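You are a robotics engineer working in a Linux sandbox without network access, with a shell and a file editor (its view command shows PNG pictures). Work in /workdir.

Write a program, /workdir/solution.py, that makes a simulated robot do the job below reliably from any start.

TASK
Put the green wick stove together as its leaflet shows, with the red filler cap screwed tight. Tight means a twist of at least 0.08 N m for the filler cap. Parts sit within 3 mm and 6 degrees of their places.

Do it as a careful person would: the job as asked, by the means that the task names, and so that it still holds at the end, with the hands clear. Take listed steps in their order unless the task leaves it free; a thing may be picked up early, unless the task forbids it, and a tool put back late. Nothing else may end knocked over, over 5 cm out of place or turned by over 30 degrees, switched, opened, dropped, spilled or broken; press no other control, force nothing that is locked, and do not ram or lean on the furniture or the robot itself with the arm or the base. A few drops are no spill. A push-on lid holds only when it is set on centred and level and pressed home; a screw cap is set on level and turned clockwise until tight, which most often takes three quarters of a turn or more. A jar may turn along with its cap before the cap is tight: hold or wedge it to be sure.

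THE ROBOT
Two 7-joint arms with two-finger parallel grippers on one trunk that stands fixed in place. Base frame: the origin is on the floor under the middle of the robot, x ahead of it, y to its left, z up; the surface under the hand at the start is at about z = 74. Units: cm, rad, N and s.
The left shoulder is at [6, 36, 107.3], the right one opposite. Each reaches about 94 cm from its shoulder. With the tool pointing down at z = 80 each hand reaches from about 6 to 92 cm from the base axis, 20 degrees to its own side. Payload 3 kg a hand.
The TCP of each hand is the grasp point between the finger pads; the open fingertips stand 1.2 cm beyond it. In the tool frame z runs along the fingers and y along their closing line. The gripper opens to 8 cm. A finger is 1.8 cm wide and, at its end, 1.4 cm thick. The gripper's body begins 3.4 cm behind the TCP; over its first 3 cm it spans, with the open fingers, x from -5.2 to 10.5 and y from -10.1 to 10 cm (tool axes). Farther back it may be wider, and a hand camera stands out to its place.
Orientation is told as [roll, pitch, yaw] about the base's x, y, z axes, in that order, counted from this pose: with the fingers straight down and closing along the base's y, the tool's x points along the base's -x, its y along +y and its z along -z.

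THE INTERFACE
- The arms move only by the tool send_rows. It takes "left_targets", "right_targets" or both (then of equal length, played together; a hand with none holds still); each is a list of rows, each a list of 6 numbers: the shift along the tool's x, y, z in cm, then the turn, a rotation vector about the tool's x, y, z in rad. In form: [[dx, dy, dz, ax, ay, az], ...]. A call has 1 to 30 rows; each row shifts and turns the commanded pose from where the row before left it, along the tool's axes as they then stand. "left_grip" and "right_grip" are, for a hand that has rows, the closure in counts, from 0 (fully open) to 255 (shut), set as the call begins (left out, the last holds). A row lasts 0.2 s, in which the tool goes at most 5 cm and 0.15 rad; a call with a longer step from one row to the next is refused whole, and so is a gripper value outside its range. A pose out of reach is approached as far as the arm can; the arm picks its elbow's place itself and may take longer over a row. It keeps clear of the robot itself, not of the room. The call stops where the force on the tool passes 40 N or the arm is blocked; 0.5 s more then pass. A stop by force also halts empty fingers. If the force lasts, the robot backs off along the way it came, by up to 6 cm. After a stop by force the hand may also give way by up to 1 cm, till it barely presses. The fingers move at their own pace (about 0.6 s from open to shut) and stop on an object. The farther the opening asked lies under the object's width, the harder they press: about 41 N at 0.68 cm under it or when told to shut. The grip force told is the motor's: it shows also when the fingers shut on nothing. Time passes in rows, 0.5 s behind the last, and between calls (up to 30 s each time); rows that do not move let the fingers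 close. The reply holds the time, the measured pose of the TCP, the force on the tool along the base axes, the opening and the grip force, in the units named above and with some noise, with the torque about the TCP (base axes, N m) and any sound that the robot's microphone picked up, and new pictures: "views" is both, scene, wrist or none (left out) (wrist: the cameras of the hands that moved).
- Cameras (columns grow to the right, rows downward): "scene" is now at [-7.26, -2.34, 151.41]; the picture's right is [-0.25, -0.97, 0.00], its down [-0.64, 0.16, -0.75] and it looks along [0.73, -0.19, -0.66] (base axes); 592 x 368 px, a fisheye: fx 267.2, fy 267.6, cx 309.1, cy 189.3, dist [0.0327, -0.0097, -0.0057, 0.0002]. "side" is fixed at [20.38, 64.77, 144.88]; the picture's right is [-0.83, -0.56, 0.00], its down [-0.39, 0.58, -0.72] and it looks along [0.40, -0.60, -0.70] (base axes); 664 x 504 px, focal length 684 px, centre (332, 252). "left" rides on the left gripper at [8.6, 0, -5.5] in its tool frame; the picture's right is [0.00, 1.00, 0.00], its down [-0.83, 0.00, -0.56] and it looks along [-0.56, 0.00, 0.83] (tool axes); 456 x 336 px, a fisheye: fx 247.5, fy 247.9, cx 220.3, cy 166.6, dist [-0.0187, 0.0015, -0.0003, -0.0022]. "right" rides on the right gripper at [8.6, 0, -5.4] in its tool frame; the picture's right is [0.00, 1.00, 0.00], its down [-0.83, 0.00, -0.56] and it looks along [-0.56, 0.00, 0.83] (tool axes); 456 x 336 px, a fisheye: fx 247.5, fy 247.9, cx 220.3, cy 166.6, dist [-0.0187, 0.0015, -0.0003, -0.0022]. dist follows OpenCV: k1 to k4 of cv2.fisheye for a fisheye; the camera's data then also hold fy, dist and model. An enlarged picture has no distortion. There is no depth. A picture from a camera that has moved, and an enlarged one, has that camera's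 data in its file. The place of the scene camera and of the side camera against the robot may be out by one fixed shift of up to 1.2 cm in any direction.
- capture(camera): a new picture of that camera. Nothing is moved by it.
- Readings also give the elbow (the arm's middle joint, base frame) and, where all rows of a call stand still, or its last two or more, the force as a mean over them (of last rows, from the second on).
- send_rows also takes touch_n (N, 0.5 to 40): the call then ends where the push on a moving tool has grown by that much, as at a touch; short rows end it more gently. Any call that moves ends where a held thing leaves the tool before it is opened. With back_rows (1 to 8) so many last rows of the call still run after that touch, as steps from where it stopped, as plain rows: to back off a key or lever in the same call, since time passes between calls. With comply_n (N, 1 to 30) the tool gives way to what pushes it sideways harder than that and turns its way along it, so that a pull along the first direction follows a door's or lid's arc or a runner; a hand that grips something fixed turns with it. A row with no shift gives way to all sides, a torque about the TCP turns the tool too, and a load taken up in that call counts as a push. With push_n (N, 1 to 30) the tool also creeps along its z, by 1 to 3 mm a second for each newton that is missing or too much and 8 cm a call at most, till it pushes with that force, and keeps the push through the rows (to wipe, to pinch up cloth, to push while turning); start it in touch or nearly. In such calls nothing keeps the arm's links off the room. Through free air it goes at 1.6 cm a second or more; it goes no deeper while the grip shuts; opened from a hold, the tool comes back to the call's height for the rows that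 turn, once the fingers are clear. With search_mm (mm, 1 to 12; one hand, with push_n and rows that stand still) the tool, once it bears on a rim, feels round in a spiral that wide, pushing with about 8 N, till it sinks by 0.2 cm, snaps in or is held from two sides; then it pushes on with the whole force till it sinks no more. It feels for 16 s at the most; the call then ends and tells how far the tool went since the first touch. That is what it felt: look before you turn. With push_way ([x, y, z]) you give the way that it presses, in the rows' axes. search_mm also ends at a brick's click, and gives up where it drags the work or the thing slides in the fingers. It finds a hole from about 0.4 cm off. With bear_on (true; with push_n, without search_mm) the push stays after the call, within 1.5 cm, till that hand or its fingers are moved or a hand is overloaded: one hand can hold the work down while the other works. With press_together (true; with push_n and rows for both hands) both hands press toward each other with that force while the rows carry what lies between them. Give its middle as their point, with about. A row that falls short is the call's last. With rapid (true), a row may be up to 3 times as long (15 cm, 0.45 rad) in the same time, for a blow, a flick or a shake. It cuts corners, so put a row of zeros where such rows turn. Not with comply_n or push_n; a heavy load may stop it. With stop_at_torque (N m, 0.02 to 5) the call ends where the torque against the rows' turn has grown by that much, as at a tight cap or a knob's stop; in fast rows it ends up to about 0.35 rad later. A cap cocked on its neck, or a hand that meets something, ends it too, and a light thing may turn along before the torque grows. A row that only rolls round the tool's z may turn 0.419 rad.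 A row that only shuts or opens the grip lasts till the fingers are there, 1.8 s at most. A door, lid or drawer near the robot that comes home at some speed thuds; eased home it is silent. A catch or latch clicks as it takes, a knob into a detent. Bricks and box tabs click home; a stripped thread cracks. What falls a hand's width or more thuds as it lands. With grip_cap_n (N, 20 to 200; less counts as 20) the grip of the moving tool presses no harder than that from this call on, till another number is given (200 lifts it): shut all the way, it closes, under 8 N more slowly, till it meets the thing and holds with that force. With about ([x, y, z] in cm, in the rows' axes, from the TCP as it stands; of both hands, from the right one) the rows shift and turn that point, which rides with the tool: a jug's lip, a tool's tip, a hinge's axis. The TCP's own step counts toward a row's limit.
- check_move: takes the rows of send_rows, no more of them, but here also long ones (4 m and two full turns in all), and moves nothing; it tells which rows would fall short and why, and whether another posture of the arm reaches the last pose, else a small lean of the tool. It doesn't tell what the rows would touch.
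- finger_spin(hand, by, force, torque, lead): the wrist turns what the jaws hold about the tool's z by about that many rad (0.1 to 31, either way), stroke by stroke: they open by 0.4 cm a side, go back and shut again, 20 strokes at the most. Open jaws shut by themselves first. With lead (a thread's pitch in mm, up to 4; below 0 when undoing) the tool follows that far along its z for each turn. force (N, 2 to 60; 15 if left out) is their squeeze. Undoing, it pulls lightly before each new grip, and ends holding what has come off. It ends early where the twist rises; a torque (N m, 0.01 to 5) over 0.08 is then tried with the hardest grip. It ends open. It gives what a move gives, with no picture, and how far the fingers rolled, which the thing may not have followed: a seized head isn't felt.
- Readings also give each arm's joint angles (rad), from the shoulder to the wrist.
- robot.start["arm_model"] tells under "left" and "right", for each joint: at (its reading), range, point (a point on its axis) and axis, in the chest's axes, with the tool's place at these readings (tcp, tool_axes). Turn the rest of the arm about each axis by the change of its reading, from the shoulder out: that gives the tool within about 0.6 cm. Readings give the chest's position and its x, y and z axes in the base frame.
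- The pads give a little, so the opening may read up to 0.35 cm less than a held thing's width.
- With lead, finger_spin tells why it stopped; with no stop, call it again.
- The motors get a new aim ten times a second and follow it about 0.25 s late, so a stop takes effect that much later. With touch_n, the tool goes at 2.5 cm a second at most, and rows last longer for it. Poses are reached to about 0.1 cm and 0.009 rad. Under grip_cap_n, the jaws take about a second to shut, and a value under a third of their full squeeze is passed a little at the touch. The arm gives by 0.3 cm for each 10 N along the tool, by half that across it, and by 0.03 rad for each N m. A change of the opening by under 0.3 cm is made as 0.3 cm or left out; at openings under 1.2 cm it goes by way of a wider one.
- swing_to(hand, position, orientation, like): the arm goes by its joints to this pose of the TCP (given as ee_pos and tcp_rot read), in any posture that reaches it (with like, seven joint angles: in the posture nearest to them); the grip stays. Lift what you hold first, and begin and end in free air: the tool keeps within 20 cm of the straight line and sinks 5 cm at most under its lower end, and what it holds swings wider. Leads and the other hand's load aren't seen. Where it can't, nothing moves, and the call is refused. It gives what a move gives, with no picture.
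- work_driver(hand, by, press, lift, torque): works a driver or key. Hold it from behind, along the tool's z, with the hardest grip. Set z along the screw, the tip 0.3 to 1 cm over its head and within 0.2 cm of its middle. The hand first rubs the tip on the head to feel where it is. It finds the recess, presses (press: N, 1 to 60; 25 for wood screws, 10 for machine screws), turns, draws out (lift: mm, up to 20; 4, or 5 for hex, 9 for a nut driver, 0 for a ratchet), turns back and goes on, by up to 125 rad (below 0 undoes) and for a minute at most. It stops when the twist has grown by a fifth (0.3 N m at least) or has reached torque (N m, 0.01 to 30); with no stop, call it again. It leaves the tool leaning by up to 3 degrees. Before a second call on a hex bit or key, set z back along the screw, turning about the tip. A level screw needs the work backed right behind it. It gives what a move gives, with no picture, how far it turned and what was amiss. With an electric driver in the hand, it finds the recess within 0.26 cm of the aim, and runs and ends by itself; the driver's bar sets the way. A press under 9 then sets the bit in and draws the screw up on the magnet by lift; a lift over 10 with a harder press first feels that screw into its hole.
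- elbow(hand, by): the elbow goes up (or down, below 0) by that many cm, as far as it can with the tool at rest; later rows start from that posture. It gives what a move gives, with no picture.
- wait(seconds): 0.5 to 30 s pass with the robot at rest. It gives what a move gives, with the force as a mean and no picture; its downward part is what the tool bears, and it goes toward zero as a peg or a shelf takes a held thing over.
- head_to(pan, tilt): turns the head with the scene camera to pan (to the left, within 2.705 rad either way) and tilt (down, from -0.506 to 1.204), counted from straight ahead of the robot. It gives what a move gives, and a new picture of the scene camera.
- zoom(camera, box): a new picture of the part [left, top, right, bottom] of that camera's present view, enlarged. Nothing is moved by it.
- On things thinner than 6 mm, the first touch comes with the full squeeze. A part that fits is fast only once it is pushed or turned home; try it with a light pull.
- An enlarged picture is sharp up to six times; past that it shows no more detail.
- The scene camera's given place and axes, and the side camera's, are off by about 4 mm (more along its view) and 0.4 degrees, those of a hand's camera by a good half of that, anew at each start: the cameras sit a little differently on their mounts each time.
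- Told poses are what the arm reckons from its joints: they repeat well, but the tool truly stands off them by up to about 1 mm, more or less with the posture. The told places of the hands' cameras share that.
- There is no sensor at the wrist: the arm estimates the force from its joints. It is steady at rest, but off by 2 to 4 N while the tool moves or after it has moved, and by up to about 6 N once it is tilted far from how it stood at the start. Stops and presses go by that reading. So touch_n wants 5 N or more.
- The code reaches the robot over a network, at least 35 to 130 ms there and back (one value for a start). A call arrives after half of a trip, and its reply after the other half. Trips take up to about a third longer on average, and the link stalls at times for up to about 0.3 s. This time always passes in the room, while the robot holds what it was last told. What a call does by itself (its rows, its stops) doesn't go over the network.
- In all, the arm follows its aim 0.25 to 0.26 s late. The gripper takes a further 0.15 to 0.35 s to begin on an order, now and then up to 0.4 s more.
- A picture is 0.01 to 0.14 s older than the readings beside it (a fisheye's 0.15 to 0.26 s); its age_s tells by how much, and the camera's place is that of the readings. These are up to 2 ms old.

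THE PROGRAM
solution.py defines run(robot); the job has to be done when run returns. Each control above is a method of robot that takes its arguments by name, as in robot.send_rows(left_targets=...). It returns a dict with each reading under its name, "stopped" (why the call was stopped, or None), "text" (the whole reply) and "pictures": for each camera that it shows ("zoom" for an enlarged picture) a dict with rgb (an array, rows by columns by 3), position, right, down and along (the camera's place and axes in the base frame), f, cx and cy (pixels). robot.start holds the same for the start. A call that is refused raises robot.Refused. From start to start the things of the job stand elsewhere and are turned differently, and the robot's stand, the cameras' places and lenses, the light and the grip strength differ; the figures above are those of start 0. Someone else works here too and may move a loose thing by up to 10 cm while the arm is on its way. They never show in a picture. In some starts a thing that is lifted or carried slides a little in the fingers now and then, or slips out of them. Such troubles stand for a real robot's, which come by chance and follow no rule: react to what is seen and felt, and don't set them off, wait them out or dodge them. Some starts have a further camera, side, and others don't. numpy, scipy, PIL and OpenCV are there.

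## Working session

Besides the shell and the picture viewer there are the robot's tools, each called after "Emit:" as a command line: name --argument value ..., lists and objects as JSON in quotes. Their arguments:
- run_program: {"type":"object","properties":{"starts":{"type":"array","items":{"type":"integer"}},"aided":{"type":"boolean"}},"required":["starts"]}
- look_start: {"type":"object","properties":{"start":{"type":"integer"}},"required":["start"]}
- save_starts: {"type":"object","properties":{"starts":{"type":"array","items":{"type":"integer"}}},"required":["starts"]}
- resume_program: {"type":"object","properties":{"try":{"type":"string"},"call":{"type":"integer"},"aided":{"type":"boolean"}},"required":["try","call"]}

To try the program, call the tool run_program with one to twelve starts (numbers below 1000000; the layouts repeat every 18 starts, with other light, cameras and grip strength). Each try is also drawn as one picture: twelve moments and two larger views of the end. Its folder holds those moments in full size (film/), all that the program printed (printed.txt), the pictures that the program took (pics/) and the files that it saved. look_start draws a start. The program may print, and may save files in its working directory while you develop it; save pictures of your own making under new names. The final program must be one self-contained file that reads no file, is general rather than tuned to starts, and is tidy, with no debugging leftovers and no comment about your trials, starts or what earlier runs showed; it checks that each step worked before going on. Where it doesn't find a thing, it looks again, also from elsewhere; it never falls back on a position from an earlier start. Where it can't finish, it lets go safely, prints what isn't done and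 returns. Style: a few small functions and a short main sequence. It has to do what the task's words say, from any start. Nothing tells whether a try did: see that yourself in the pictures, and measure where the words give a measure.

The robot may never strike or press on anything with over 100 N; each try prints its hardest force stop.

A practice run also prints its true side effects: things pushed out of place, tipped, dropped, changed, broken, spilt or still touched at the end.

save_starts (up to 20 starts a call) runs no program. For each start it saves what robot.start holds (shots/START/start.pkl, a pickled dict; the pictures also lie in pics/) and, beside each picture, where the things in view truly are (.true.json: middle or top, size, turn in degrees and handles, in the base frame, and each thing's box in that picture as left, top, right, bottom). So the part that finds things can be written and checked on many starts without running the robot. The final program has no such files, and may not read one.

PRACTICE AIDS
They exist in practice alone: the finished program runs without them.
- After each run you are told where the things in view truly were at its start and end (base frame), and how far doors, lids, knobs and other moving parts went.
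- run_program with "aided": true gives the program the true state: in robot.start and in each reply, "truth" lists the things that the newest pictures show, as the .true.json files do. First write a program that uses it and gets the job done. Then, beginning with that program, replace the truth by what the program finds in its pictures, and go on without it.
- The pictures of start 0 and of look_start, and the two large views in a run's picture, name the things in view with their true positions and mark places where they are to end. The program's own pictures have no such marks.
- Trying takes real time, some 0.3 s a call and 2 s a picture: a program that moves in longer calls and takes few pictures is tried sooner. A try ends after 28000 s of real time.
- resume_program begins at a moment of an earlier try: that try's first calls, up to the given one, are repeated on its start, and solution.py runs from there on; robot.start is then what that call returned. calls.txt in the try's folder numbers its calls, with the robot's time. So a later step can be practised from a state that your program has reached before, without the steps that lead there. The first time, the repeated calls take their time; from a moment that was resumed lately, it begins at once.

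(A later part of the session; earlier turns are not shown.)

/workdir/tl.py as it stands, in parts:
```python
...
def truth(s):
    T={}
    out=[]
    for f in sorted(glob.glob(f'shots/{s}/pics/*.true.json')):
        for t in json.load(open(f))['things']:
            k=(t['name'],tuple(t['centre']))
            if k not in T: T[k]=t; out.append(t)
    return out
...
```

Emit:
run_program --starts '[1,5,6,7,8,10,11,13,9,17,4,16]' --aided true

```text
start 1: the program ran to its end; ended at 107 s after 90 calls; force stops 0; side effects: none; picture: runs/010_start1/film.png
truly, at the start (base frame, cm): stove base middle [61.6, -4.6, 79.3], turned -88.0 degrees; burner ring middle [56.7, 11.8, 76.1], turned -88.0 degrees; inner chimney middle [50.9, -24.6, 79.1], turned 32.0 degrees; outer chimney middle [80.8, -22.3, 76.9], turned 86.0 degrees; heat shield middle [65.1, -36.0, 80.1], turned 30.0 degrees; stove leg middle [54.3, -30.8, 82.5], turned -88.0 degrees; stove leg middle [54.5, -36.6, 82.5], turned -88.0 degrees; stove leg middle [54.7, -42.4, 82.5], turned -88.0 degrees; pan support middle [55.1, 32.0, 76.1], turned 17.0 degrees; filler cap middle [74.3, 19.0, 75.3], turned 93.0 degrees; stove parts board middle [61.6, -4.6, 75.8], turned -88.0 degrees; stove leaflet middle [90.7, 17.2, 87.3], turned -81.0 degrees
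truly, at the end (base frame, cm): stove base middle [61.6, -4.6, 79.3], turned -88.0 degrees; burner ring middle [56.7, 11.8, 76.1], turned -88.0 degrees; inner chimney middle [50.9, -24.6, 79.1], turned 32.0 degrees; outer chimney middle [80.8, -22.3, 76.9], turned 86.0 degrees; heat shield middle [65.1, -36.0, 80.1], turned 30.0 degrees; stove leg middle [54.3, -30.8, 82.5], turned -88.0 degrees; stove leg middle [54.5, -36.6, 82.5], turned -88.0 degrees; stove leg middle [54.7, -42.4, 82.5], turned -88.0 degrees; pan support middle [55.1, 32.0, 76.1], turned 17.0 degrees; filler cap middle [74.3, 19.0, 75.3], turned 93.0 degrees

start 5: the program ran to its end; ended at 99 s after 80 calls; force stops 0; side effects: none; picture: runs/010_start5/film.png
truly, at the start (base frame, cm): stove base middle [77.6, 1.3, 79.3], turned -92.0 degrees; burner ring middle [73.6, 17.9, 76.1], turned -92.0 degrees; inner chimney middle [71.0, -16.2, 79.1], turned -148.0 degrees; outer chimney middle [82.3, -17.4, 79.5], turned -134.0 degrees; heat shield middle [85.0, -31.4, 80.1], turned 134.0 degrees; stove leg middle [68.8, -24.5, 82.5], turned -92.0 degrees; stove leg middle [68.7, -30.3, 82.5], turned -92.0 degrees; stove leg middle [68.5, -36.1, 82.5], turned -92.0 degrees; pan support middle [75.2, 40.1, 76.1], turned -65.0 degrees; filler cap middle [91.2, 17.8, 75.4], turned -31.0 degrees
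truly, at the end (base frame, cm): stove base middle [77.6, 1.3, 79.3], turned -92.0 degrees; burner ring middle [73.6, 17.9, 76.1], turned -92.0 degrees; inner chimney middle [71.0, -16.2, 79.1], turned -148.0 degrees; outer chimney middle [82.3, -17.4, 79.5], turned -134.0 degrees; heat shield middle [85.0, -31.4, 80.1], turned 134.0 degrees; stove leg middle [68.8, -24.5, 82.5], turned -92.0 degrees; stove leg middle [68.7, -30.3, 82.5], turned -92.0 degrees; stove leg middle [68.5, -36.1, 82.5], turned -92.0 degrees; pan support middle [75.2, 40.1, 76.1], turned -65.0 degrees; filler cap middle [91.2, 17.8, 75.4], turned -31.0 degrees

start 6: the program ran to its end; ended at 116 s after 90 calls; force stops 0; side effects: none; picture: runs/010_start6/film.png
truly, at the start (base frame, cm): stove base middle [62.6, -1.3, 79.3], turned -91.0 degrees; burner ring middle [52.4, 18.0, 76.1], turned 82.0 degrees; inner chimney middle [65.6, -19.7, 79.1], turned 78.0 degrees; outer chimney middle [81.2, -19.4, 76.9], turned -80.0 degrees; heat shield middle [73.1, -34.1, 80.1], turned -57.0 degrees; stove leg middle [54.4, -27.2, 82.5], turned -91.0 degrees; stove leg middle [54.3, -33.0, 82.5], turned -91.0 degrees; stove leg middle [54.3, -38.8, 82.5], turned -91.0 degrees; pan support middle [58.3, 38.1, 76.1], turned 49.0 degrees; filler cap middle [74.1, 15.5, 75.7], turned 67.0 degrees; stove parts board middle [62.6, -1.3, 75.8], turned -91.0 degrees; stove leaflet middle [97.5, 10.4, 87.3], turned -76.0 degrees
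truly, at the end (base frame, cm): stove base middle [62.6, -1.3, 79.3], turned -91.0 degrees; burner ring middle [52.4, 18.0, 76.1], turned 82.0 degrees; inner chimney middle [65.6, -19.7, 79.1], turned 78.0 degrees; outer chimney middle [81.2, -19.4, 76.9], turned -80.0 degrees; heat shield middle [73.1, -34.1, 80.1], turned -57.0 degrees; stove leg middle [54.4, -27.2, 82.5], turned -91.0 degrees; stove leg middle [54.3, -33.0, 82.5], turned -91.0 degrees; stove leg middle [54.3, -38.8, 82.5], turned -91.0 degrees; pan support middle [58.3, 38.1, 76.1], turned 49.0 degrees; filler cap middle [74.1, 15.5, 75.7], turned 67.0 degrees

start 7: the program ran to its end; ended at 110 s after 90 calls; force stops 0; side effects: none; picture: runs/010_start7/film.png
truly, at the start (base frame, cm): stove base middle [46.5, -9.2, 79.3], turned -91.0 degrees; burner ring middle [42.3, 7.4, 76.1], turned -91.0 degrees; inner chimney middle [30.3, -54.9, 76.0], turned 132.0 degrees; outer chimney middle [53.5, -29.9, 79.5], turned 81.0 degrees; heat shield middle [46.2, -41.0, 80.1], turned -17.0 degrees; stove leg middle [38.0, -35.0, 82.5], turned -91.0 degrees; stove leg middle [37.9, -40.8, 82.5], turned -91.0 degrees; stove leg middle [37.8, -46.6, 82.5], turned -91.0 degrees; pan support middle [41.9, 23.9, 76.1], turned -80.0 degrees; filler cap middle [52.3, 5.9, 75.7], turned 31.0 degrees; stove parts board middle [46.5, -9.2, 75.8], turned -91.0 degrees; stove leaflet middle [74.2, 10.6, 87.3], turned -87.0 degrees; sieve disc middle [59.5, -63.5, 75.0], turned -90.0 degrees
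truly, at the end (base frame, cm): stove base middle [46.5, -9.2, 79.3], turned -91.0 degrees; burner ring middle [42.3, 7.4, 76.1], turned -91.0 degrees; inner chimney middle [30.3, -54.9, 76.0], turned 132.0 degrees; outer chimney middle [53.5, -29.9, 79.5], turned 81.0 degrees; heat shield middle [46.2, -41.0, 80.1], turned -17.0 degrees; stove leg middle [38.0, -35.0, 82.5], turned -91.0 degrees; stove leg middle [37.9, -40.8, 82.5], turned -91.0 degrees; stove leg middle [37.8, -46.6, 82.5], turned -91.0 degrees; pan support middle [41.9, 23.9, 76.1], turned -80.0 degrees; filler cap middle [52.3, 5.9, 75.7], turned 31.0 degrees

start 8: the program ran to its end; ended at 110 s after 90 calls; force stops 0; side effects: none; picture: runs/010_start8/film.png
truly, at the start (base frame, cm): stove base middle [51.4, -1.0, 79.3], turned -89.0 degrees; burner ring middle [46.7, 15.5, 76.1], turned -89.0 degrees; inner chimney middle [34.2, -32.3, 75.9], turned -95.0 degrees; outer chimney middle [65.9, -20.5, 79.1], turned 159.0 degrees; heat shield middle [53.1, -35.9, 80.1], turned -79.0 degrees; stove leg middle [43.7, -27.1, 82.5], turned -89.0 degrees; stove leg middle [43.7, -32.9, 82.5], turned -89.0 degrees; stove leg middle [43.8, -38.7, 82.5], turned -89.0 degrees; pan support middle [54.1, 35.4, 76.1], turned -100.0 degrees; filler cap middle [62.7, 15.3, 75.7], turned 14.0 degrees; stove parts board middle [51.4, -1.0, 75.8], turned -89.0 degrees; sieve disc middle [64.5, -53.5, 75.0], turned -90.0 degrees; stove leaflet middle [83.5, 14.5, 87.3], turned -83.0 degrees; pulp bag middle [78.5, -53.5, 77.2], turned -90.0 degrees; drip pan middle [66.9, -68.5, 75.0], turned -90.0 degrees
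truly, at the end (base frame, cm): stove base middle [51.4, -1.0, 79.3], turned -89.0 degrees; burner ring middle [46.7, 15.5, 76.1], turned -89.0 degrees; inner chimney middle [34.2, -32.3, 75.9], turned -95.0 degrees; outer chimney middle [65.9, -20.5, 79.1], turned 159.0 degrees; heat shield middle [53.1, -35.9, 80.1], turned -79.0 degrees; stove leg middle [43.7, -27.1, 82.5], turned -89.0 degrees; stove leg middle [43.7, -32.9, 82.5], turned -89.0 degrees; stove leg middle [43.8, -38.7, 82.5], turned -89.0 degrees; pan support middle [54.1, 35.4, 76.1], turned -100.0 degrees; filler cap middle [62.7, 15.3, 75.7], turned 14.0 degrees

start 10: the program ran to its end; ended at 101 s after 90 calls; force stops 0; side effects: none; picture: runs/010_start10/film.png
truly, at the start (base frame, cm): stove base middle [56.5, -4.5, 79.3], turned -90.0 degrees; burner ring middle [52.0, 12.0, 76.1], turned -90.0 degrees; inner chimney middle [38.2, -22.7, 76.0], turned 85.0 degrees; outer chimney middle [55.8, -54.0, 76.8], turned -178.0 degrees; heat shield middle [65.3, -28.8, 80.1], turned 127.0 degrees; stove leg middle [48.5, -30.5, 82.5], turned -90.0 degrees; stove leg middle [48.5, -36.3, 82.5], turned -90.0 degrees; stove leg middle [48.5, -42.1, 82.5], turned -90.0 degrees; pan support middle [55.7, 32.4, 76.1], turned 14.0 degrees; filler cap middle [69.4, 14.6, 75.5], turned -124.0 degrees; stove parts board middle [56.5, -4.5, 75.8], turned -90.0 degrees; stove leaflet middle [87.4, 12.5, 87.3], turned -101.0 degrees; sieve disc middle [69.5, -58.5, 75.0], turned -90.0 degrees
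truly, at the end (base frame, cm): stove base middle [56.5, -4.5, 79.3], turned -90.0 degrees; burner ring middle [52.0, 12.0, 76.1], turned -90.0 degrees; inner chimney middle [38.2, -22.7, 76.0], turned 85.0 degrees; outer chimney middle [55.8, -54.0, 76.8], turned -178.0 degrees; heat shield middle [65.3, -28.8, 80.1], turned 127.0 degrees; stove leg middle [48.5, -30.5, 82.5], turned -90.0 degrees; stove leg middle [48.5, -36.3, 82.5], turned -90.0 degrees; stove leg middle [48.5, -42.1, 82.5], turned -90.0 degrees; pan support middle [55.7, 32.4, 76.1], turned 14.0 degrees; filler cap middle [69.4, 14.6, 75.5], turned -124.0 degrees

start 11: the program ran to its end; ended at 96 s after 80 calls; force stops 0; side effects: none; picture: runs/010_start11/film.png
truly, at the start (base frame, cm): stove base middle [50.8, -0.1, 79.3], turned -88.0 degrees; burner ring middle [45.6, 16.2, 76.1], turned -88.0 degrees; inner chimney middle [47.0, -42.4, 79.1], turned -152.0 degrees; outer chimney middle [54.9, -17.0, 79.5], turned -133.0 degrees; heat shield middle [53.1, -27.6, 80.1], turned -88.0 degrees; stove leg middle [43.8, -26.4, 82.5], turned -88.0 degrees; stove leg middle [44.1, -32.2, 82.5], turned -88.0 degrees; stove leg middle [44.3, -38.0, 82.5], turned -88.0 degrees; pan support middle [52.8, 33.1, 76.1], turned -88.0 degrees; filler cap middle [64.6, -16.6, 75.4], turned -78.0 degrees; stove leaflet middle [81.7, 16.4, 87.3], turned -76.0 degrees; sieve disc middle [64.5, -53.5, 75.0], turned -90.0 degrees; stove parts board middle [50.8, -0.1, 75.8], turned -88.0 degrees; pulp bag middle [78.5, -53.5, 77.2], turned -90.0 degrees
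truly, at the end (base frame, cm): stove base middle [50.8, -0.1, 79.3], turned -88.0 degrees; burner ring middle [45.6, 16.2, 76.1], turned -88.0 degrees; inner chimney middle [47.0, -42.4, 79.1], turned -152.0 degrees; outer chimney middle [54.9, -17.0, 79.5], turned -133.0 degrees; heat shield middle [53.1, -27.6, 80.1], turned -88.0 degrees; stove leg middle [43.8, -26.4, 82.5], turned -88.0 degrees; stove leg middle [44.1, -32.2, 82.5], turned -88.0 degrees; stove leg middle [44.3, -38.0, 82.5], turned -88.0 degrees; pan support middle [52.8, 33.1, 76.1], turned -88.0 degrees; filler cap middle [64.6, -16.6, 75.4], turned -78.0 degrees

start 13: the program ran to its end; ended at 95 s after 85 calls; force stops 0; side effects: none; picture: runs/010_start13/film.png
truly, at the start (base frame, cm): stove base middle [54.1, -9.2, 79.3], turned -90.0 degrees; burner ring middle [49.7, 7.4, 76.1], turned -90.0 degrees; inner chimney middle [50.8, -30.2, 79.1], turned -120.0 degrees; outer chimney middle [47.7, -58.5, 76.9], turned -169.0 degrees; heat shield middle [65.2, -43.1, 80.1], turned -58.0 degrees; stove leg middle [45.9, -35.1, 82.5], turned -90.0 degrees; stove leg middle [45.8, -40.9, 82.5], turned -90.0 degrees; stove leg middle [45.8, -46.7, 82.5], turned -90.0 degrees; pan support middle [50.5, 29.4, 76.1], turned -27.0 degrees; filler cap middle [60.9, 9.1, 75.7], turned 32.0 degrees; stove leaflet middle [83.6, 7.1, 87.3], turned -85.0 degrees; stove parts board middle [54.1, -9.2, 75.8], turned -90.0 degrees
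truly, at the end (base frame, cm): stove base middle [54.1, -9.2, 79.3], turned -90.0 degrees; burner ring middle [49.7, 7.4, 76.1], turned -90.0 degrees; inner chimney middle [50.8, -30.2, 79.1], turned -120.0 degrees; outer chimney middle [47.7, -58.5, 76.9], turned -169.0 degrees; heat shield middle [65.2, -43.1, 80.1], turned -58.0 degrees; stove leg middle [45.9, -35.1, 82.5], turned -90.0 degrees; stove leg middle [45.8, -40.9, 82.5], turned -90.0 degrees; stove leg middle [45.8, -46.7, 82.5], turned -90.0 degrees; pan support middle [50.5, 29.4, 76.1], turned -27.0 degrees; filler cap middle [60.9, 9.1, 75.7], turned 32.0 degrees

start 9: the program ran to its end; ended at 99 s after 80 calls; force stops 0; side effects: none; picture: runs/010_start9/film.png
truly, at the start (base frame, cm): stove base middle [47.9, -4.7, 79.3], turned -90.0 degrees; burner ring middle [43.4, 11.8, 76.1], turned -90.0 degrees; inner chimney middle [40.1, -25.1, 79.1], turned 168.0 degrees; outer chimney middle [59.9, -21.3, 79.5], turned 18.0 degrees; heat shield middle [58.6, -38.5, 80.1], turned -90.0 degrees; stove leg middle [40.0, -30.7, 82.5], turned -90.0 degrees; stove leg middle [40.0, -36.5, 82.5], turned -90.0 degrees; stove leg middle [40.0, -42.3, 82.5], turned -90.0 degrees; pan support middle [51.0, 32.4, 76.1], turned 83.0 degrees; filler cap middle [36.3, 25.3, 75.7], turned 133.0 degrees; stove parts board middle [47.9, -4.7, 75.8], turned -90.0 degrees; sieve disc middle [59.5, -58.5, 75.0], turned -90.0 degrees; stove leaflet middle [76.6, 9.8, 87.3], turned -92.0 degrees; pulp bag middle [73.5, -58.5, 77.2], turned -90.0 degrees
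truly, at the end (base frame, cm): stove base middle [47.9, -4.7, 79.3], turned -90.0 degrees; burner ring middle [43.4, 11.8, 76.1], turned -90.0 degrees; inner chimney middle [40.1, -25.1, 79.1], turned 168.0 degrees; outer chimney middle [59.9, -21.3, 79.5], turned 18.0 degrees; heat shield middle [58.6, -38.5, 80.1], turned -90.0 degrees; stove leg middle [40.0, -30.7, 82.5], turned -90.0 degrees; stove leg middle [40.0, -36.5, 82.5], turned -90.0 degrees; stove leg middle [40.0, -42.3, 82.5], turned -90.0 degrees; pan support middle [51.0, 32.4, 76.1], turned 83.0 degrees; filler cap middle [36.3, 25.3, 75.7], turned 133.0 degrees

start 17: the program ran to its end; ended at 100 s after 80 calls; force stops 0; side effects: none; picture: runs/010_start17/film.png
truly, at the start (base frame, cm): stove base middle [56.0, 11.2, 79.3], turned -91.0 degrees; burner ring middle [51.7, 27.7, 76.1], turned -91.0 degrees; inner chimney middle [48.6, -8.7, 79.1], turned -140.0 degrees; outer chimney middle [66.4, -7.3, 79.5], turned -59.0 degrees; heat shield middle [54.6, -25.2, 80.1], turned -5.0 degrees; stove leg middle [47.6, -14.7, 82.5], turned -91.0 degrees; stove leg middle [47.5, -20.5, 82.5], turned -91.0 degrees; stove leg middle [47.4, -26.3, 82.5], turned -91.0 degrees; pan support middle [49.4, 45.1, 76.1], turned 164.0 degrees; filler cap middle [63.8, 33.1, 75.7], turned -11.0 degrees; stove parts board middle [56.0, 11.2, 75.8], turned -91.0 degrees; sieve disc middle [69.5, -43.5, 75.0], turned -90.0 degrees; stove leaflet middle [84.4, 23.6, 87.3], turned -86.0 degrees
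truly, at the end (base frame, cm): stove base middle [56.0, 11.2, 79.3], turned -91.0 degrees; burner ring middle [51.7, 27.7, 76.1], turned -91.0 degrees; inner chimney middle [48.6, -8.7, 79.1], turned -140.0 degrees; outer chimney middle [66.4, -7.3, 79.5], turned -59.0 degrees; heat shield middle [54.6, -25.2, 80.1], turned -5.0 degrees; stove leg middle [47.6, -14.7, 82.5], turned -91.0 degrees; stove leg middle [47.5, -20.5, 82.5], turned -91.0 degrees; stove leg middle [47.4, -26.3, 82.5], turned -91.0 degrees; pan support middle [49.4, 45.1, 76.1], turned 164.0 degrees; filler cap middle [63.8, 33.1, 75.7], turned -11.0 degrees

start 4: the program ran to its end; ended at 95 s after 80 calls; force stops 0; side effects: none; picture: runs/010_start4/film.png
truly, at the start (base frame, cm): stove base middle [41.6, -5.0, 79.3], turned -88.0 degrees; burner ring middle [36.7, 11.4, 76.1], turned -88.0 degrees; inner chimney middle [47.9, -45.7, 79.1], turned 178.0 degrees; outer chimney middle [47.2, -25.2, 79.5], turned 167.0 degrees; heat shield middle [46.9, -35.8, 80.1], turned -88.0 degrees; stove leg middle [34.3, -31.2, 82.5], turned -88.0 degrees; stove leg middle [34.4, -37.0, 82.5], turned -88.0 degrees; stove leg middle [34.6, -42.8, 82.5], turned -88.0 degrees; pan support middle [40.3, 31.3, 76.1], turned -23.0 degrees; filler cap middle [49.6, 16.8, 75.7], turned -97.0 degrees; stove leaflet middle [78.1, 2.4, 87.3], turned -110.0 degrees; stove parts board middle [41.6, -5.0, 75.8], turned -88.0 degrees; sieve disc middle [59.5, -58.5, 75.0], turned -90.0 degrees; pulp bag middle [73.5, -58.5, 77.2], turned -90.0 degrees
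truly, at the end (base frame, cm): stove base middle [41.6, -5.0, 79.3], turned -88.0 degrees; burner ring middle [36.7, 11.4, 76.1], turned -88.0 degrees; inner chimney middle [47.9, -45.7, 79.1], turned 178.0 degrees; outer chimney middle [47.2, -25.2, 79.5], turned 167.0 degrees; heat shield middle [46.9, -35.8, 80.1], turned -88.0 degrees; stove leg middle [34.3, -31.2, 82.5], turned -88.0 degrees; stove leg middle [34.4, -37.0, 82.5], turned -88.0 degrees; stove leg middle [34.6, -42.8, 82.5], turned -88.0 degrees; pan support middle [40.3, 31.3, 76.1], turned -23.0 degrees; filler cap middle [49.6, 16.8, 75.7], turned -97.0 degrees

start 16: the program ran to its end; ended at 93 s after 80 calls; force stops 0; side effects: none; picture: runs/010_start16/film.png
truly, at the start (base frame, cm): stove base middle [49.7, 4.1, 79.3], turned -88.0 degrees; burner ring middle [39.5, 22.4, 76.1], turned -169.0 degrees; inner chimney middle [41.9, -38.8, 79.1], turned 117.0 degrees; outer chimney middle [45.8, -14.1, 79.5], turned 77.0 degrees; heat shield middle [52.8, -30.4, 80.1], turned 152.0 degrees; stove leg middle [42.8, -22.2, 82.5], turned -88.0 degrees; stove leg middle [43.0, -28.0, 82.5], turned -88.0 degrees; stove leg middle [43.3, -33.8, 82.5], turned -88.0 degrees; pan support middle [45.4, 40.8, 76.1], turned 168.0 degrees; filler cap middle [57.8, 22.2, 75.7], turned 4.0 degrees; stove leaflet middle [82.2, 21.9, 87.3], turned -106.0 degrees; sieve disc middle [64.5, -48.5, 75.0], turned -90.0 degrees; stove parts board middle [49.7, 4.1, 75.8], turned -88.0 degrees; pulp bag middle [78.5, -48.5, 77.2], turned -90.0 degrees
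truly, at the end (base frame, cm): stove base middle [49.7, 4.1, 79.3], turned -88.0 degrees; burner ring middle [39.5, 22.4, 76.1], turned -169.0 degrees; inner chimney middle [41.9, -38.8, 79.1], turned 117.0 degrees; outer chimney middle [45.8, -14.1, 79.5], turned 77.0 degrees; heat shield middle [52.8, -30.4, 80.1], turned 152.0 degrees; stove leg middle [42.8, -22.2, 82.5], turned -88.0 degrees; stove leg middle [43.0, -28.0, 82.5], turned -88.0 degrees; stove leg middle [43.3, -33.8, 82.5], turned -88.0 degrees; pan support middle [45.4, 40.8, 76.1], turned 168.0 degrees; filler cap middle [57.8, 22.2, 75.7], turned 4.0 degrees
```

```bash
ls /workdir/runs; du -sh /workdir/runs; df -h /workdir | tail -1
```

```text
002_start0
003_start7
004_start0
005_start0
006_start0
007_start0
008_start0
009_start0
010_start1
010_start10
010_start11
010_start13
010_start16
010_start17
010_start4
010_start5
010_start6
010_start7
010_start8
010_start9
507M	/workdir/runs
/dev/vda        252G  1.9G   80G   3% /
```

```bash
cd /workdir; ls; ls runs | tail -30; cat dev.py; cat vw.py; cat geo.py; cat tl.py
```

```text
__pycache__
dev.py
geo.py
mont.py
pics
runs
shots
solution.py
start0
tl.py
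vw.py
002_start0
003_start7
004_start0
005_start0
006_start0
007_start0
008_start0
009_start0
010_start1
010_start10
010_start11
010_start13
010_start16
010_start17
010_start4
010_start5
010_start6
010_start7
010_start8
010_start9
import numpy as np, json, pickle
from scipy.spatial.transform import Rotation as Ro
np.set_printoptions(precision=3,suppress=True,linewidth=200)
DOWN=np.diag([-1.,1,-1])
def rv(v): return Ro.from_rotvec(v).as_matrix()
def lg(R): return Ro.from_matrix(R).as_rotvec()
def tool(yaw=0,lean=0): return rv([0,0,yaw])@rv([0,-lean,0])@DOWN
class Bot:
    def __init__(s,robot): s.r=robot; s.last=dict(robot.start); s.log=[]
    def call(s,name,**k):
        r=getattr(s.r,name)(**k); s.last.update(r); return r
    def pose(s,h): return np.array(s.last[h+'_ee_pos']),Ro.from_euler('xyz',s.last[h+'_tcp_rot']).as_matrix()@DOWN
    def rows(s,h,p,R,step=4.,turn=.12):
        p0,R0=s.pose(h); w=lg(R0.T@R); d=np.array(p)-p0
        n=int(max(1,np.ceil(np.linalg.norm(d)/step),np.ceil(np.linalg.norm(w)/turn)))
        return [[*map(float,(R0@rv(w*k/n)).T@d/n),*map(float,w/n)] for k in range(n)]
    def go(s,h,p,R=None,step=4.,turn=.12,**k):
        if R is None: R=s.pose(h)[1]
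        rows=s.rows(h,p,R,step,turn)
        while rows:
            r=s.call('send_rows',**{h+'_targets':rows[:30]},**k); rows=rows[30:]
            if r['stopped']: print('stopped',r['stopped'][:70],s.pose(h)[0],r[h+'_force']); break
        q,Q=s.pose(h)
        return r
    def grip(s,h,g,n=1,**k):
        r=s.call('send_rows',**{h+'_targets':[[0]*6]*n,h+'_grip':g},**k); print('grip',h,g,r[h+'_opening'],r[h+'_finger_force'],r[h+'_force']); return r
    def zoom_at(s,cam,P,rad,tag=''):
        pic=s.call('capture',camera=cam)['pictures'][cam]
        return s.zoom2(cam,pic,P,rad,tag)
    def zoom2(s,cam,pic,P,rad,tag=''):
        u=proj(pic,np.array([P]))[0]; k=pic['f']*rad/np.linalg.norm(np.array(P)-pic['position'])
        H,W=pic['rgb'].shape[:2]
        box=[int(max(0,u[0]-k*W/H)),int(max(0,u[1]-k)),int(min(W,u[0]+k*W/H)),int(min(H,u[1]+k))]
        r=s.call('zoom',camera=cam,box=box); print('zoom',tag,cam,box,r['text'][:80].replace('\n',' | ')); return r['pictures']['zoom']
def proj(c,P):
    Q=(P-np.array(c['position']))@np.array([c['right'],c['down'],c['along']]).T
    if c.get('model')=='fisheye':
        r=np.hypot(Q[:,0],Q[:,1])+1e-9; t=np.arctan2(r,Q[:,2]); k=c['dist']
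        s=t*(1+k[0]*t**2+k[1]*t**4+k[2]*t**6+k[3]*t**8)/r
    else: s=1/Q[:,2]
    return np.stack([c['f']*Q[:,0]*s+c['cx'],c.get('fy',c['f'])*Q[:,1]*s+c['cy']],1)
def attach(b):
    b.mount={}
    for h in ('left','right'):
        p,R=b.pose(h); c=b.r.start['pictures'][h]
        b.mount[h]=(R.T@(c['position']-p),R.T@np.array([c['right'],c['down'],c['along']]).T,c)
def cam(b,h):
    p,R=b.pose(h); t,A,c=b.mount[h]; A=R@A
    return dict(c,position=p+R@t,right=A[:,0],down=A[:,1],along=A[:,2])
def shot(b,h,P,rad,tag):
    c=cam(b,h) if h in b.mount else b.last_scene if h=='scene' else b.r.start['pictures'][h]
    u=proj(c,np.array([P],float))[0]; k=c['f']*rad/np.linalg.norm(np.array(P)-c['position'])
    H,W=c['rgb'].shape[:2]
    box=[float(max(0,u[0]-k)),float(max(0,u[1]-k)),float(min(W,u[0]+k)),float(min(H,u[1]+k))]
    try: r=b.call('zoom',camera=h,box=box)
    except Exception as e: print('refused',tag,box,e); return
    z=dict(r['pictures']['zoom'],tag=tag,cam=h,truth=r.get('truth'))
    if h in b.mount: z['tcp']=b.pose(h)
    b.log.append(z); return z
def save(b): pickle.dump(b.log,open('log.pkl','wb'))
def tell(r,h): print('   ',' | '.join(l[:150] for l in r['text'].split('\n') if not any(k in l for k in ('joint','elbow','chest','head pan','right_' if h=='left' else 'left_'))))
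def truth(b,n=None,cam='side'):
    r=b.call('capture',camera=cam); o=[]
    for t in r['truth']:
        if t['name'] in n: print('TRUE',t['name'],t['centre'],t['yaw'],t['tilt'],t['foot_top_z']); o.append(t)
    return o
def resume(robot):
    b=Bot(robot); b.mount={}
    for h in ('left','right'):
        c=b.call('capture',camera=h)['pictures'][h]; p,R=b.pose(h)
        b.mount[h]=(R.T@(c['position']-p),R.T@np.array([c['right'],c['down'],c['along']]).T,c)
    robot.start['pictures']['side']=b.call('capture',camera='side')['pictures']['side']
    return b
import pickle,numpy as np,cv2
def load(run): 
    import glob
    return pickle.load(open(glob.glob(f'/workdir/runs/{run}*/log.pkl')[0],'rb'))
def sheet(ims,out='/tmp/a.png',cols=3,size=None,labels=None):
    if size: ims=[cv2.resize(i,(int(i.shape[1]*size/max(i.shape[:2])),int(i.shape[0]*size/max(i.shape[:2]))),interpolation=cv2.INTER_AREA) for i in ims]
    h=max(i.shape[0] for i in ims);w=max(i.shape[1] for i in ims);rows=(len(ims)+cols-1)//cols
    W=np.zeros((h*rows,w*cols,3),np.uint8)
    for k,i in enumerate(ims):
        if i.ndim==2: i=np.dstack([i]*3)
        y,x=k//cols*h,k%cols*w
        W[y:y+i.shape[0],x:x+i.shape[1]]=i
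        if labels: cv2.putText(W,str(labels[k]),(x+3,y+14),0,.45,(255,0,255),1)
    cv2.imwrite(out,W[...,::-1])
import numpy as np,cv2
from scipy.optimize import least_squares
from scipy.spatial.transform import Rotation as Ro
from scipy.ndimage import map_coordinates
from vw import *
np.set_printoptions(precision=3,suppress=True,linewidth=200)
rv=lambda v:Ro.from_rotvec(v).as_matrix()
def axes(z): 
    A=np.array([z['right'],z['down'],z['along']]); U,_,V=np.linalg.svd(A); return U@V
def pj(z,P,cal=np.zeros(6)):
    if 'A' not in z: z['A']=axes(z)
    Q=(P-z['position'])@z['A'].T
    Q=(Q-cal[:3])@rv(cal[3:])
    return Q[...,:2]/Q[...,2:]*z['f']+[z['cx'],z['cy']]
def samp(z,uv):
    if 'im' not in z: z['im']=cv2.GaussianBlur(z['rgb'].astype(np.float32),(0,0),0.8)
    sh=uv.shape[:-1]; u=uv.reshape(-1,2)
    return np.stack([map_coordinates(z['im'][...,c],[u[:,1],u[:,0]],order=1,cval=np.nan) for c in range(3)],-1).reshape(*sh,3)
def circ(c,r,n=90,a0=0,a1=2*np.pi):
    a=np.linspace(a0,a1,n,endpoint=False); d=np.stack([np.cos(a),np.sin(a),0*a],1)
    return np.array(c)+r*d,np.stack([-d[:,1],d[:,0],0*a],1)
def find(z,P,T,reach,cal):
    u=pj(z,P,cal); t=pj(z,P+.01*T,cal)-u; t/=np.linalg.norm(t,axis=1,keepdims=True); n=np.stack([t[:,1],-t[:,0]],1)
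    s=np.arange(-reach-1,reach+1.01,.5)
    I=samp(z,u[:,None]+s[None,:,None]*n[:,None])
    g=np.nan_to_num(np.linalg.norm(I[:,2:]-I[:,:-2],axis=2)); s=s[1:-1]
    k=np.clip(np.argmax(g*np.exp(-.5*(s/reach)**2),1),1,len(s)-2); i=np.arange(len(P))
    a,b,c=g[i,k-1],g[i,k],g[i,k+1]
    off=s[k]+.5*np.clip(.5*(a-c)/(a-2*b+c-1e-9),-1,1)
    return u+off[:,None]*n,n,b
def draw(z,Ps,cal=np.zeros(6),k=2):
    im=cv2.resize(z['rgb'],None,fx=k,fy=k,interpolation=cv2.INTER_CUBIC)
    for P in Ps:
        for u in pj(z,P,cal): 
            x,y=np.round((u+.5)*k-.5).astype(int)
            if 0<=x<im.shape[1] and 0<=y<im.shape[0]: cv2.circle(im,(x,y),1,(0,255,255),-1)
    return im
def fit(views,model,x,reaches,calof=lambda x,z:np.zeros(6),prior=None):
    x=np.array(x,float)
    for reach in reaches:
        M=[]
        for z in views:
            P,T=model(x,z); M.append(find(z,P,T,reach*z['f']/400 if reach>3 else reach,calof(x,z)))
        def res(x):
            r=[((pj(z,model(x,z)[0],calof(x,z))-q)*n).sum(1)*(w>4) for z,(q,n,w) in zip(views,M)]
            return np.concatenate(r+([prior(x)] if prior else []))
        o=least_squares(res,x,loss='cauchy',f_scale=max(.5,reach/5)); x=o.x
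    print('median res',np.median(np.abs(o.fun)))
    return x
def rzmap(views,c,rs,zs,cal):
    M=np.zeros((len(zs),len(rs)))
    a=np.linspace(0,2*np.pi,72,endpoint=False); d=np.stack([np.cos(a),np.sin(a),0*a],1); T=np.stack([-d[:,1],d[:,0],0*a],1)
    for z in views:
        P=np.array([c[0],c[1],0])+rs[None,:,None,None]*d+zs[:,None,None,None]*np.array([0,0,1.])
        cl=cal if z['cam']!='side' else np.zeros(6)
        u=pj(z,P,cl); t=pj(z,P+.01*T,cl)-u; t/=np.linalg.norm(t,axis=-1,keepdims=True); n=np.stack([t[...,1],-t[...,0]],-1)
        g=np.nan_to_num(np.linalg.norm(samp(z,u+n*.7)-samp(z,u-n*.7),axis=-1))
        M+=np.tanh(g/12).mean(-1)
    return M/len(views)
def peaks(M,rs,zs,n=12):
    from scipy.ndimage import maximum_filter
    j,i=np.nonzero(M==maximum_filter(M,7)); o=np.argsort(-M[j,i])[:n]
    return [(round(rs[i[k]],3),round(zs[j[k]],3),round(M[j[k],i[k]],2)) for k in o]
import json,glob,pickle
def truth(s):
    T={}
    out=[]
    for f in sorted(glob.glob(f'shots/{s}/pics/*.true.json')):
        for t in json.load(open(f))['things']:
            k=(t['name'],tuple(t['centre']))
            if k not in T: T[k]=t; out.append(t)
    return out
if __name__=='__main__':
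  for s in range(18):
    d=pickle.load(open(f'shots/{s}/start.pkl','rb'))
    print('---',s,d['left_ee_pos'],d['right_ee_pos'],d['head pan, tilt'],list(d['pictures']))
    for t in sorted(truth(s),key=lambda t:t['name']): print('  ',t['name'][:14],t['centre'],t['size'],int(t['yaw']),t['foot_top_z'][0])
```

```bash
cd /workdir; cat solution.py; python -c "
from tl import truth
import json
t=truth(0)
print(json.dumps(t)[:3000])
"
```

```text
import sys,os; sys.path.insert(0,'/workdir')
from dev import *
def run(robot):
    b=Bot(robot); attach(b)
    SH={'left':np.array([6,36,0.]),'right':np.array([6,-36,0.])}
    def park(h): 
        b.go(h,b.pose(h)[0]*[1,1,0]+[0,0,110],step=4.8); b.go(h,[36,SH[h][1]*1.4,112],tool(0),step=4.8,turn=.14)
    park('left'); park('right')
    r=b.call('head_to',pan=0,tilt=0.9); b.last_scene=r['pictures']['scene']
    z=shot(b,'scene',[58,-4,76],62,'wide'); T=r['truth']
    B=np.array([t for t in T if t['name']=='stove base'][0]['centre'])
    for dy in (-40,-5,30): T=T+shot(b,'scene',B+[2,dy,0],27,'tile')['truth']
    def view(h,P,tag,yaw,back,up,rad):
        R=tool(yaw); Q=P+R[:,0]*back+[0,0,up]
        d=(Q-SH[h])[:2]; n=np.linalg.norm(d)
        if n>76: Q[:2]-=d/n*(n-76)
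        b.go(h,Q,R,step=4.8,turn=.14); b.call('wait',seconds=.5)
        return [shot(b,h,P,r,tag) for r in rad][-1]
    def az(h,P): d=P-SH[h]; return np.arctan2(d[1],d[0])
    for h in ('left','right'):
        for yaw,up in ((-1.3,16),(0,24),(1.3,16)): view(h,B+[0,0,2],'stove base',az(h,B)+yaw,0,up,[10.5])
        names=['filler cap','burner ring','pan support'] if h=='left' else ['inner chimney','outer chimney','heat shield','stove leg']
        for n in names:
            l=[t for t in T if t['name']==n]
            if not l: print('missing',n); continue
            t=l[0]; P=np.array(t['centre']); a=az(h,P)
            z=view(h,P,n,a,2,102-P[2],[16])
            l=[t for t in z['truth'] if t['name']==n]
            if l: t=min(l,key=lambda t:np.linalg.norm(t['centre']-P)); P=np.array(t['centre'])
            rad=max(t['size'])/2+2
            if t['tilt']>60:
                for k in (0,1):
                    y=np.radians(t['yaw'])+k*np.pi; lo=-1.9 if h=='right' else -3.4
                    y=(y-a-lo)%(2*np.pi)+lo
                    if y<lo+5.3:
                        b.go(h,b.pose(h)[0],tool(a+y/2),turn=.14); view(h,P,n+' end',a+y,6,93-P[2],[rad]); b.go(h,b.pose(h)[0],tool(a+y/2),turn=.14)
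            view(h,P,n,a+.9,0,94-P[2],[rad])
            b.go(h,b.pose(h)[0]*[1,1,0]+[0,0,102],step=4.8)
        park(h)
    save(b)
[{"name": "stove base", "centre": [57.4, -4.5, 79.3], "size": [19.0, 19.0, 8.8], "yaw": -91.0, "tilt": 0, "foot_top_z": [74.9, 83.7], "box": [70, 4, 232, 163]}, {"name": "burner ring", "centre": [53.3, 12.1, 76.1], "size": [11.0, 11.0, 2.4], "yaw": -91.0, "tilt": 0, "foot_top_z": [74.9, 77.3], "box": [242, 6, 331, 94]}, {"name": "inner chimney", "centre": [53.4, -47.0, 79.1], "size": [4.0, 4.0, 8.5], "yaw": 24.0, "tilt": 0, "foot_top_z": [74.9, 83.4], "box": [-49, 78, -19, 116]}, {"name": "outer chimney", "centre": [46.0, -22.4, 79.5], "size": [5.8, 5.7, 9.2], "yaw": 165.0, "tilt": 0, "foot_top_z": [74.9, 84.1], "box": [-20, -23, 75, 66]}, {"name": "heat shield", "centre": [68.8, -34.1, 80.1], "size": [10.0, 10.0, 10.4], "yaw": -82.0, "tilt": 0, "foot_top_z": [74.9, 85.3], "box": [-19, 128, 48, 213]}, {"name": "stove leg", "centre": [48.8, -30.3, 82.5], "size": [1.2, 1.2, 15.2], "yaw": -91.0, "tilt": 0, "foot_top_z": [74.9, 90.1], "box": [-43, 42, 9, 80]}, {"name": "stove leg", "centre": [48.7, -36.1, 82.5], "size": [1.2, 1.2, 15.2], "yaw": -91.0, "tilt": 0, "foot_top_z": [74.9, 90.1]}, {"name": "stove leg", "centre": [48.5, -41.9, 82.5], "size": [1.2, 1.2, 15.2], "yaw": -91.0, "tilt": 0, "foot_top_z": [74.9, 90.1]}, {"name": "pan support", "centre": [62.0, 32.6, 76.1], "size": [16.3, 16.6, 2.4], "yaw": 94.0, "tilt": 0, "foot_top_z": [74.9, 77.3], "box": [339, 59, 429, 167]}, {"name": "filler cap", "centre": [48.2, 23.7, 75.7], "size": [2.9, 2.9, 1.7], "yaw": 125.0, "tilt": 0, "foot_top_z": [74.9, 76.6], "box": [350, 13, 380, 41]}, {"name": "stove parts board", "centre": [57.4, -4.5, 75.8], "size": [86.0, 24.5, 3.7], "yaw": -91.0, "tilt": 0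, "foot_top_z": [74.0, 77.7], "box": [-52, 22, 449, 163]}, {"name": "stove leaflet", "centre": [92.4, 6.3, 87.3], "size": [42.0, 19.3, 26.5], "yaw": -102.0, "tilt": 0, "foot_top_z": [74.0, 100.5], "box": [91, 194, 351, 332]}, {"name": "sieve disc", "centre": [69.5, -58.5, 75.0], "size": [8.6, 8.6, 2.1], "yaw": -90.0, "tilt": 0, "foot_top_z": [74.0, 76.1], "box": [-36, 139, -16, 171]}]
```

```bash
cd /workdir; cat > vw.py <<'EOF'
import pickle,numpy as np,cv2,glob
def load(run): 
    g=glob.glob(f'/workdir/runs/{run}/log.pkl') or glob.glob(f'/workdir/runs/{run}*/log.pkl')
    return pickle.load(open(g[0],'rb'))
def sheet(ims,out='/tmp/a.png',cols=3,size=None,labels=None):
    if size: ims=[cv2.resize(i,(int(i.shape[1]*size/max(i.shape[:2])),int(i.shape[0]*size/max(i.shape[:2]))),interpolation=cv2.INTER_AREA) for i in ims]
    h=max(i.shape[0] for i in ims);w=max(i.shape[1] for i in ims);rows=(len(ims)+cols-1)//cols
    W=np.zeros((h*rows,w*cols,3),np.uint8)
    for k,i in enumerate(ims):
        if i.ndim==2: i=np.dstack([i]*3)
        y,x=k//cols*h,k%cols*w
        W[y:y+i.shape[0],x:x+i.shape[1]]=i
        if labels: cv2.putText(W,str(labels[k]),(x+3,y+14),0,.45,(255,0,255),1)
    cv2.imwrite(out,W[...,::-1])
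EOF
python -c "
from vw import *
S=[1,4,5,6,7,8,9,10,11,13,16,17]
ims=[load(f'010_start{s}')[0]['rgb'] for s in S]
print([i.shape for i in ims])
sheet(ims,cols=3,labels=S)
L=load('010_start8')
sheet([z['rgb'] for z in L[1:]],'/tmp/b.png',cols=6,size=330,labels=[z['tag'] for z in L[1:]])
"
```

```text
[(592, 592, 3), (592, 592, 3), (592, 592, 3), (592, 592, 3), (592, 592, 3), (592, 592, 3), (592, 592, 3), (592, 592, 3), (592, 592, 3), (592, 592, 3), (592, 592, 3), (592, 592, 3)]
```

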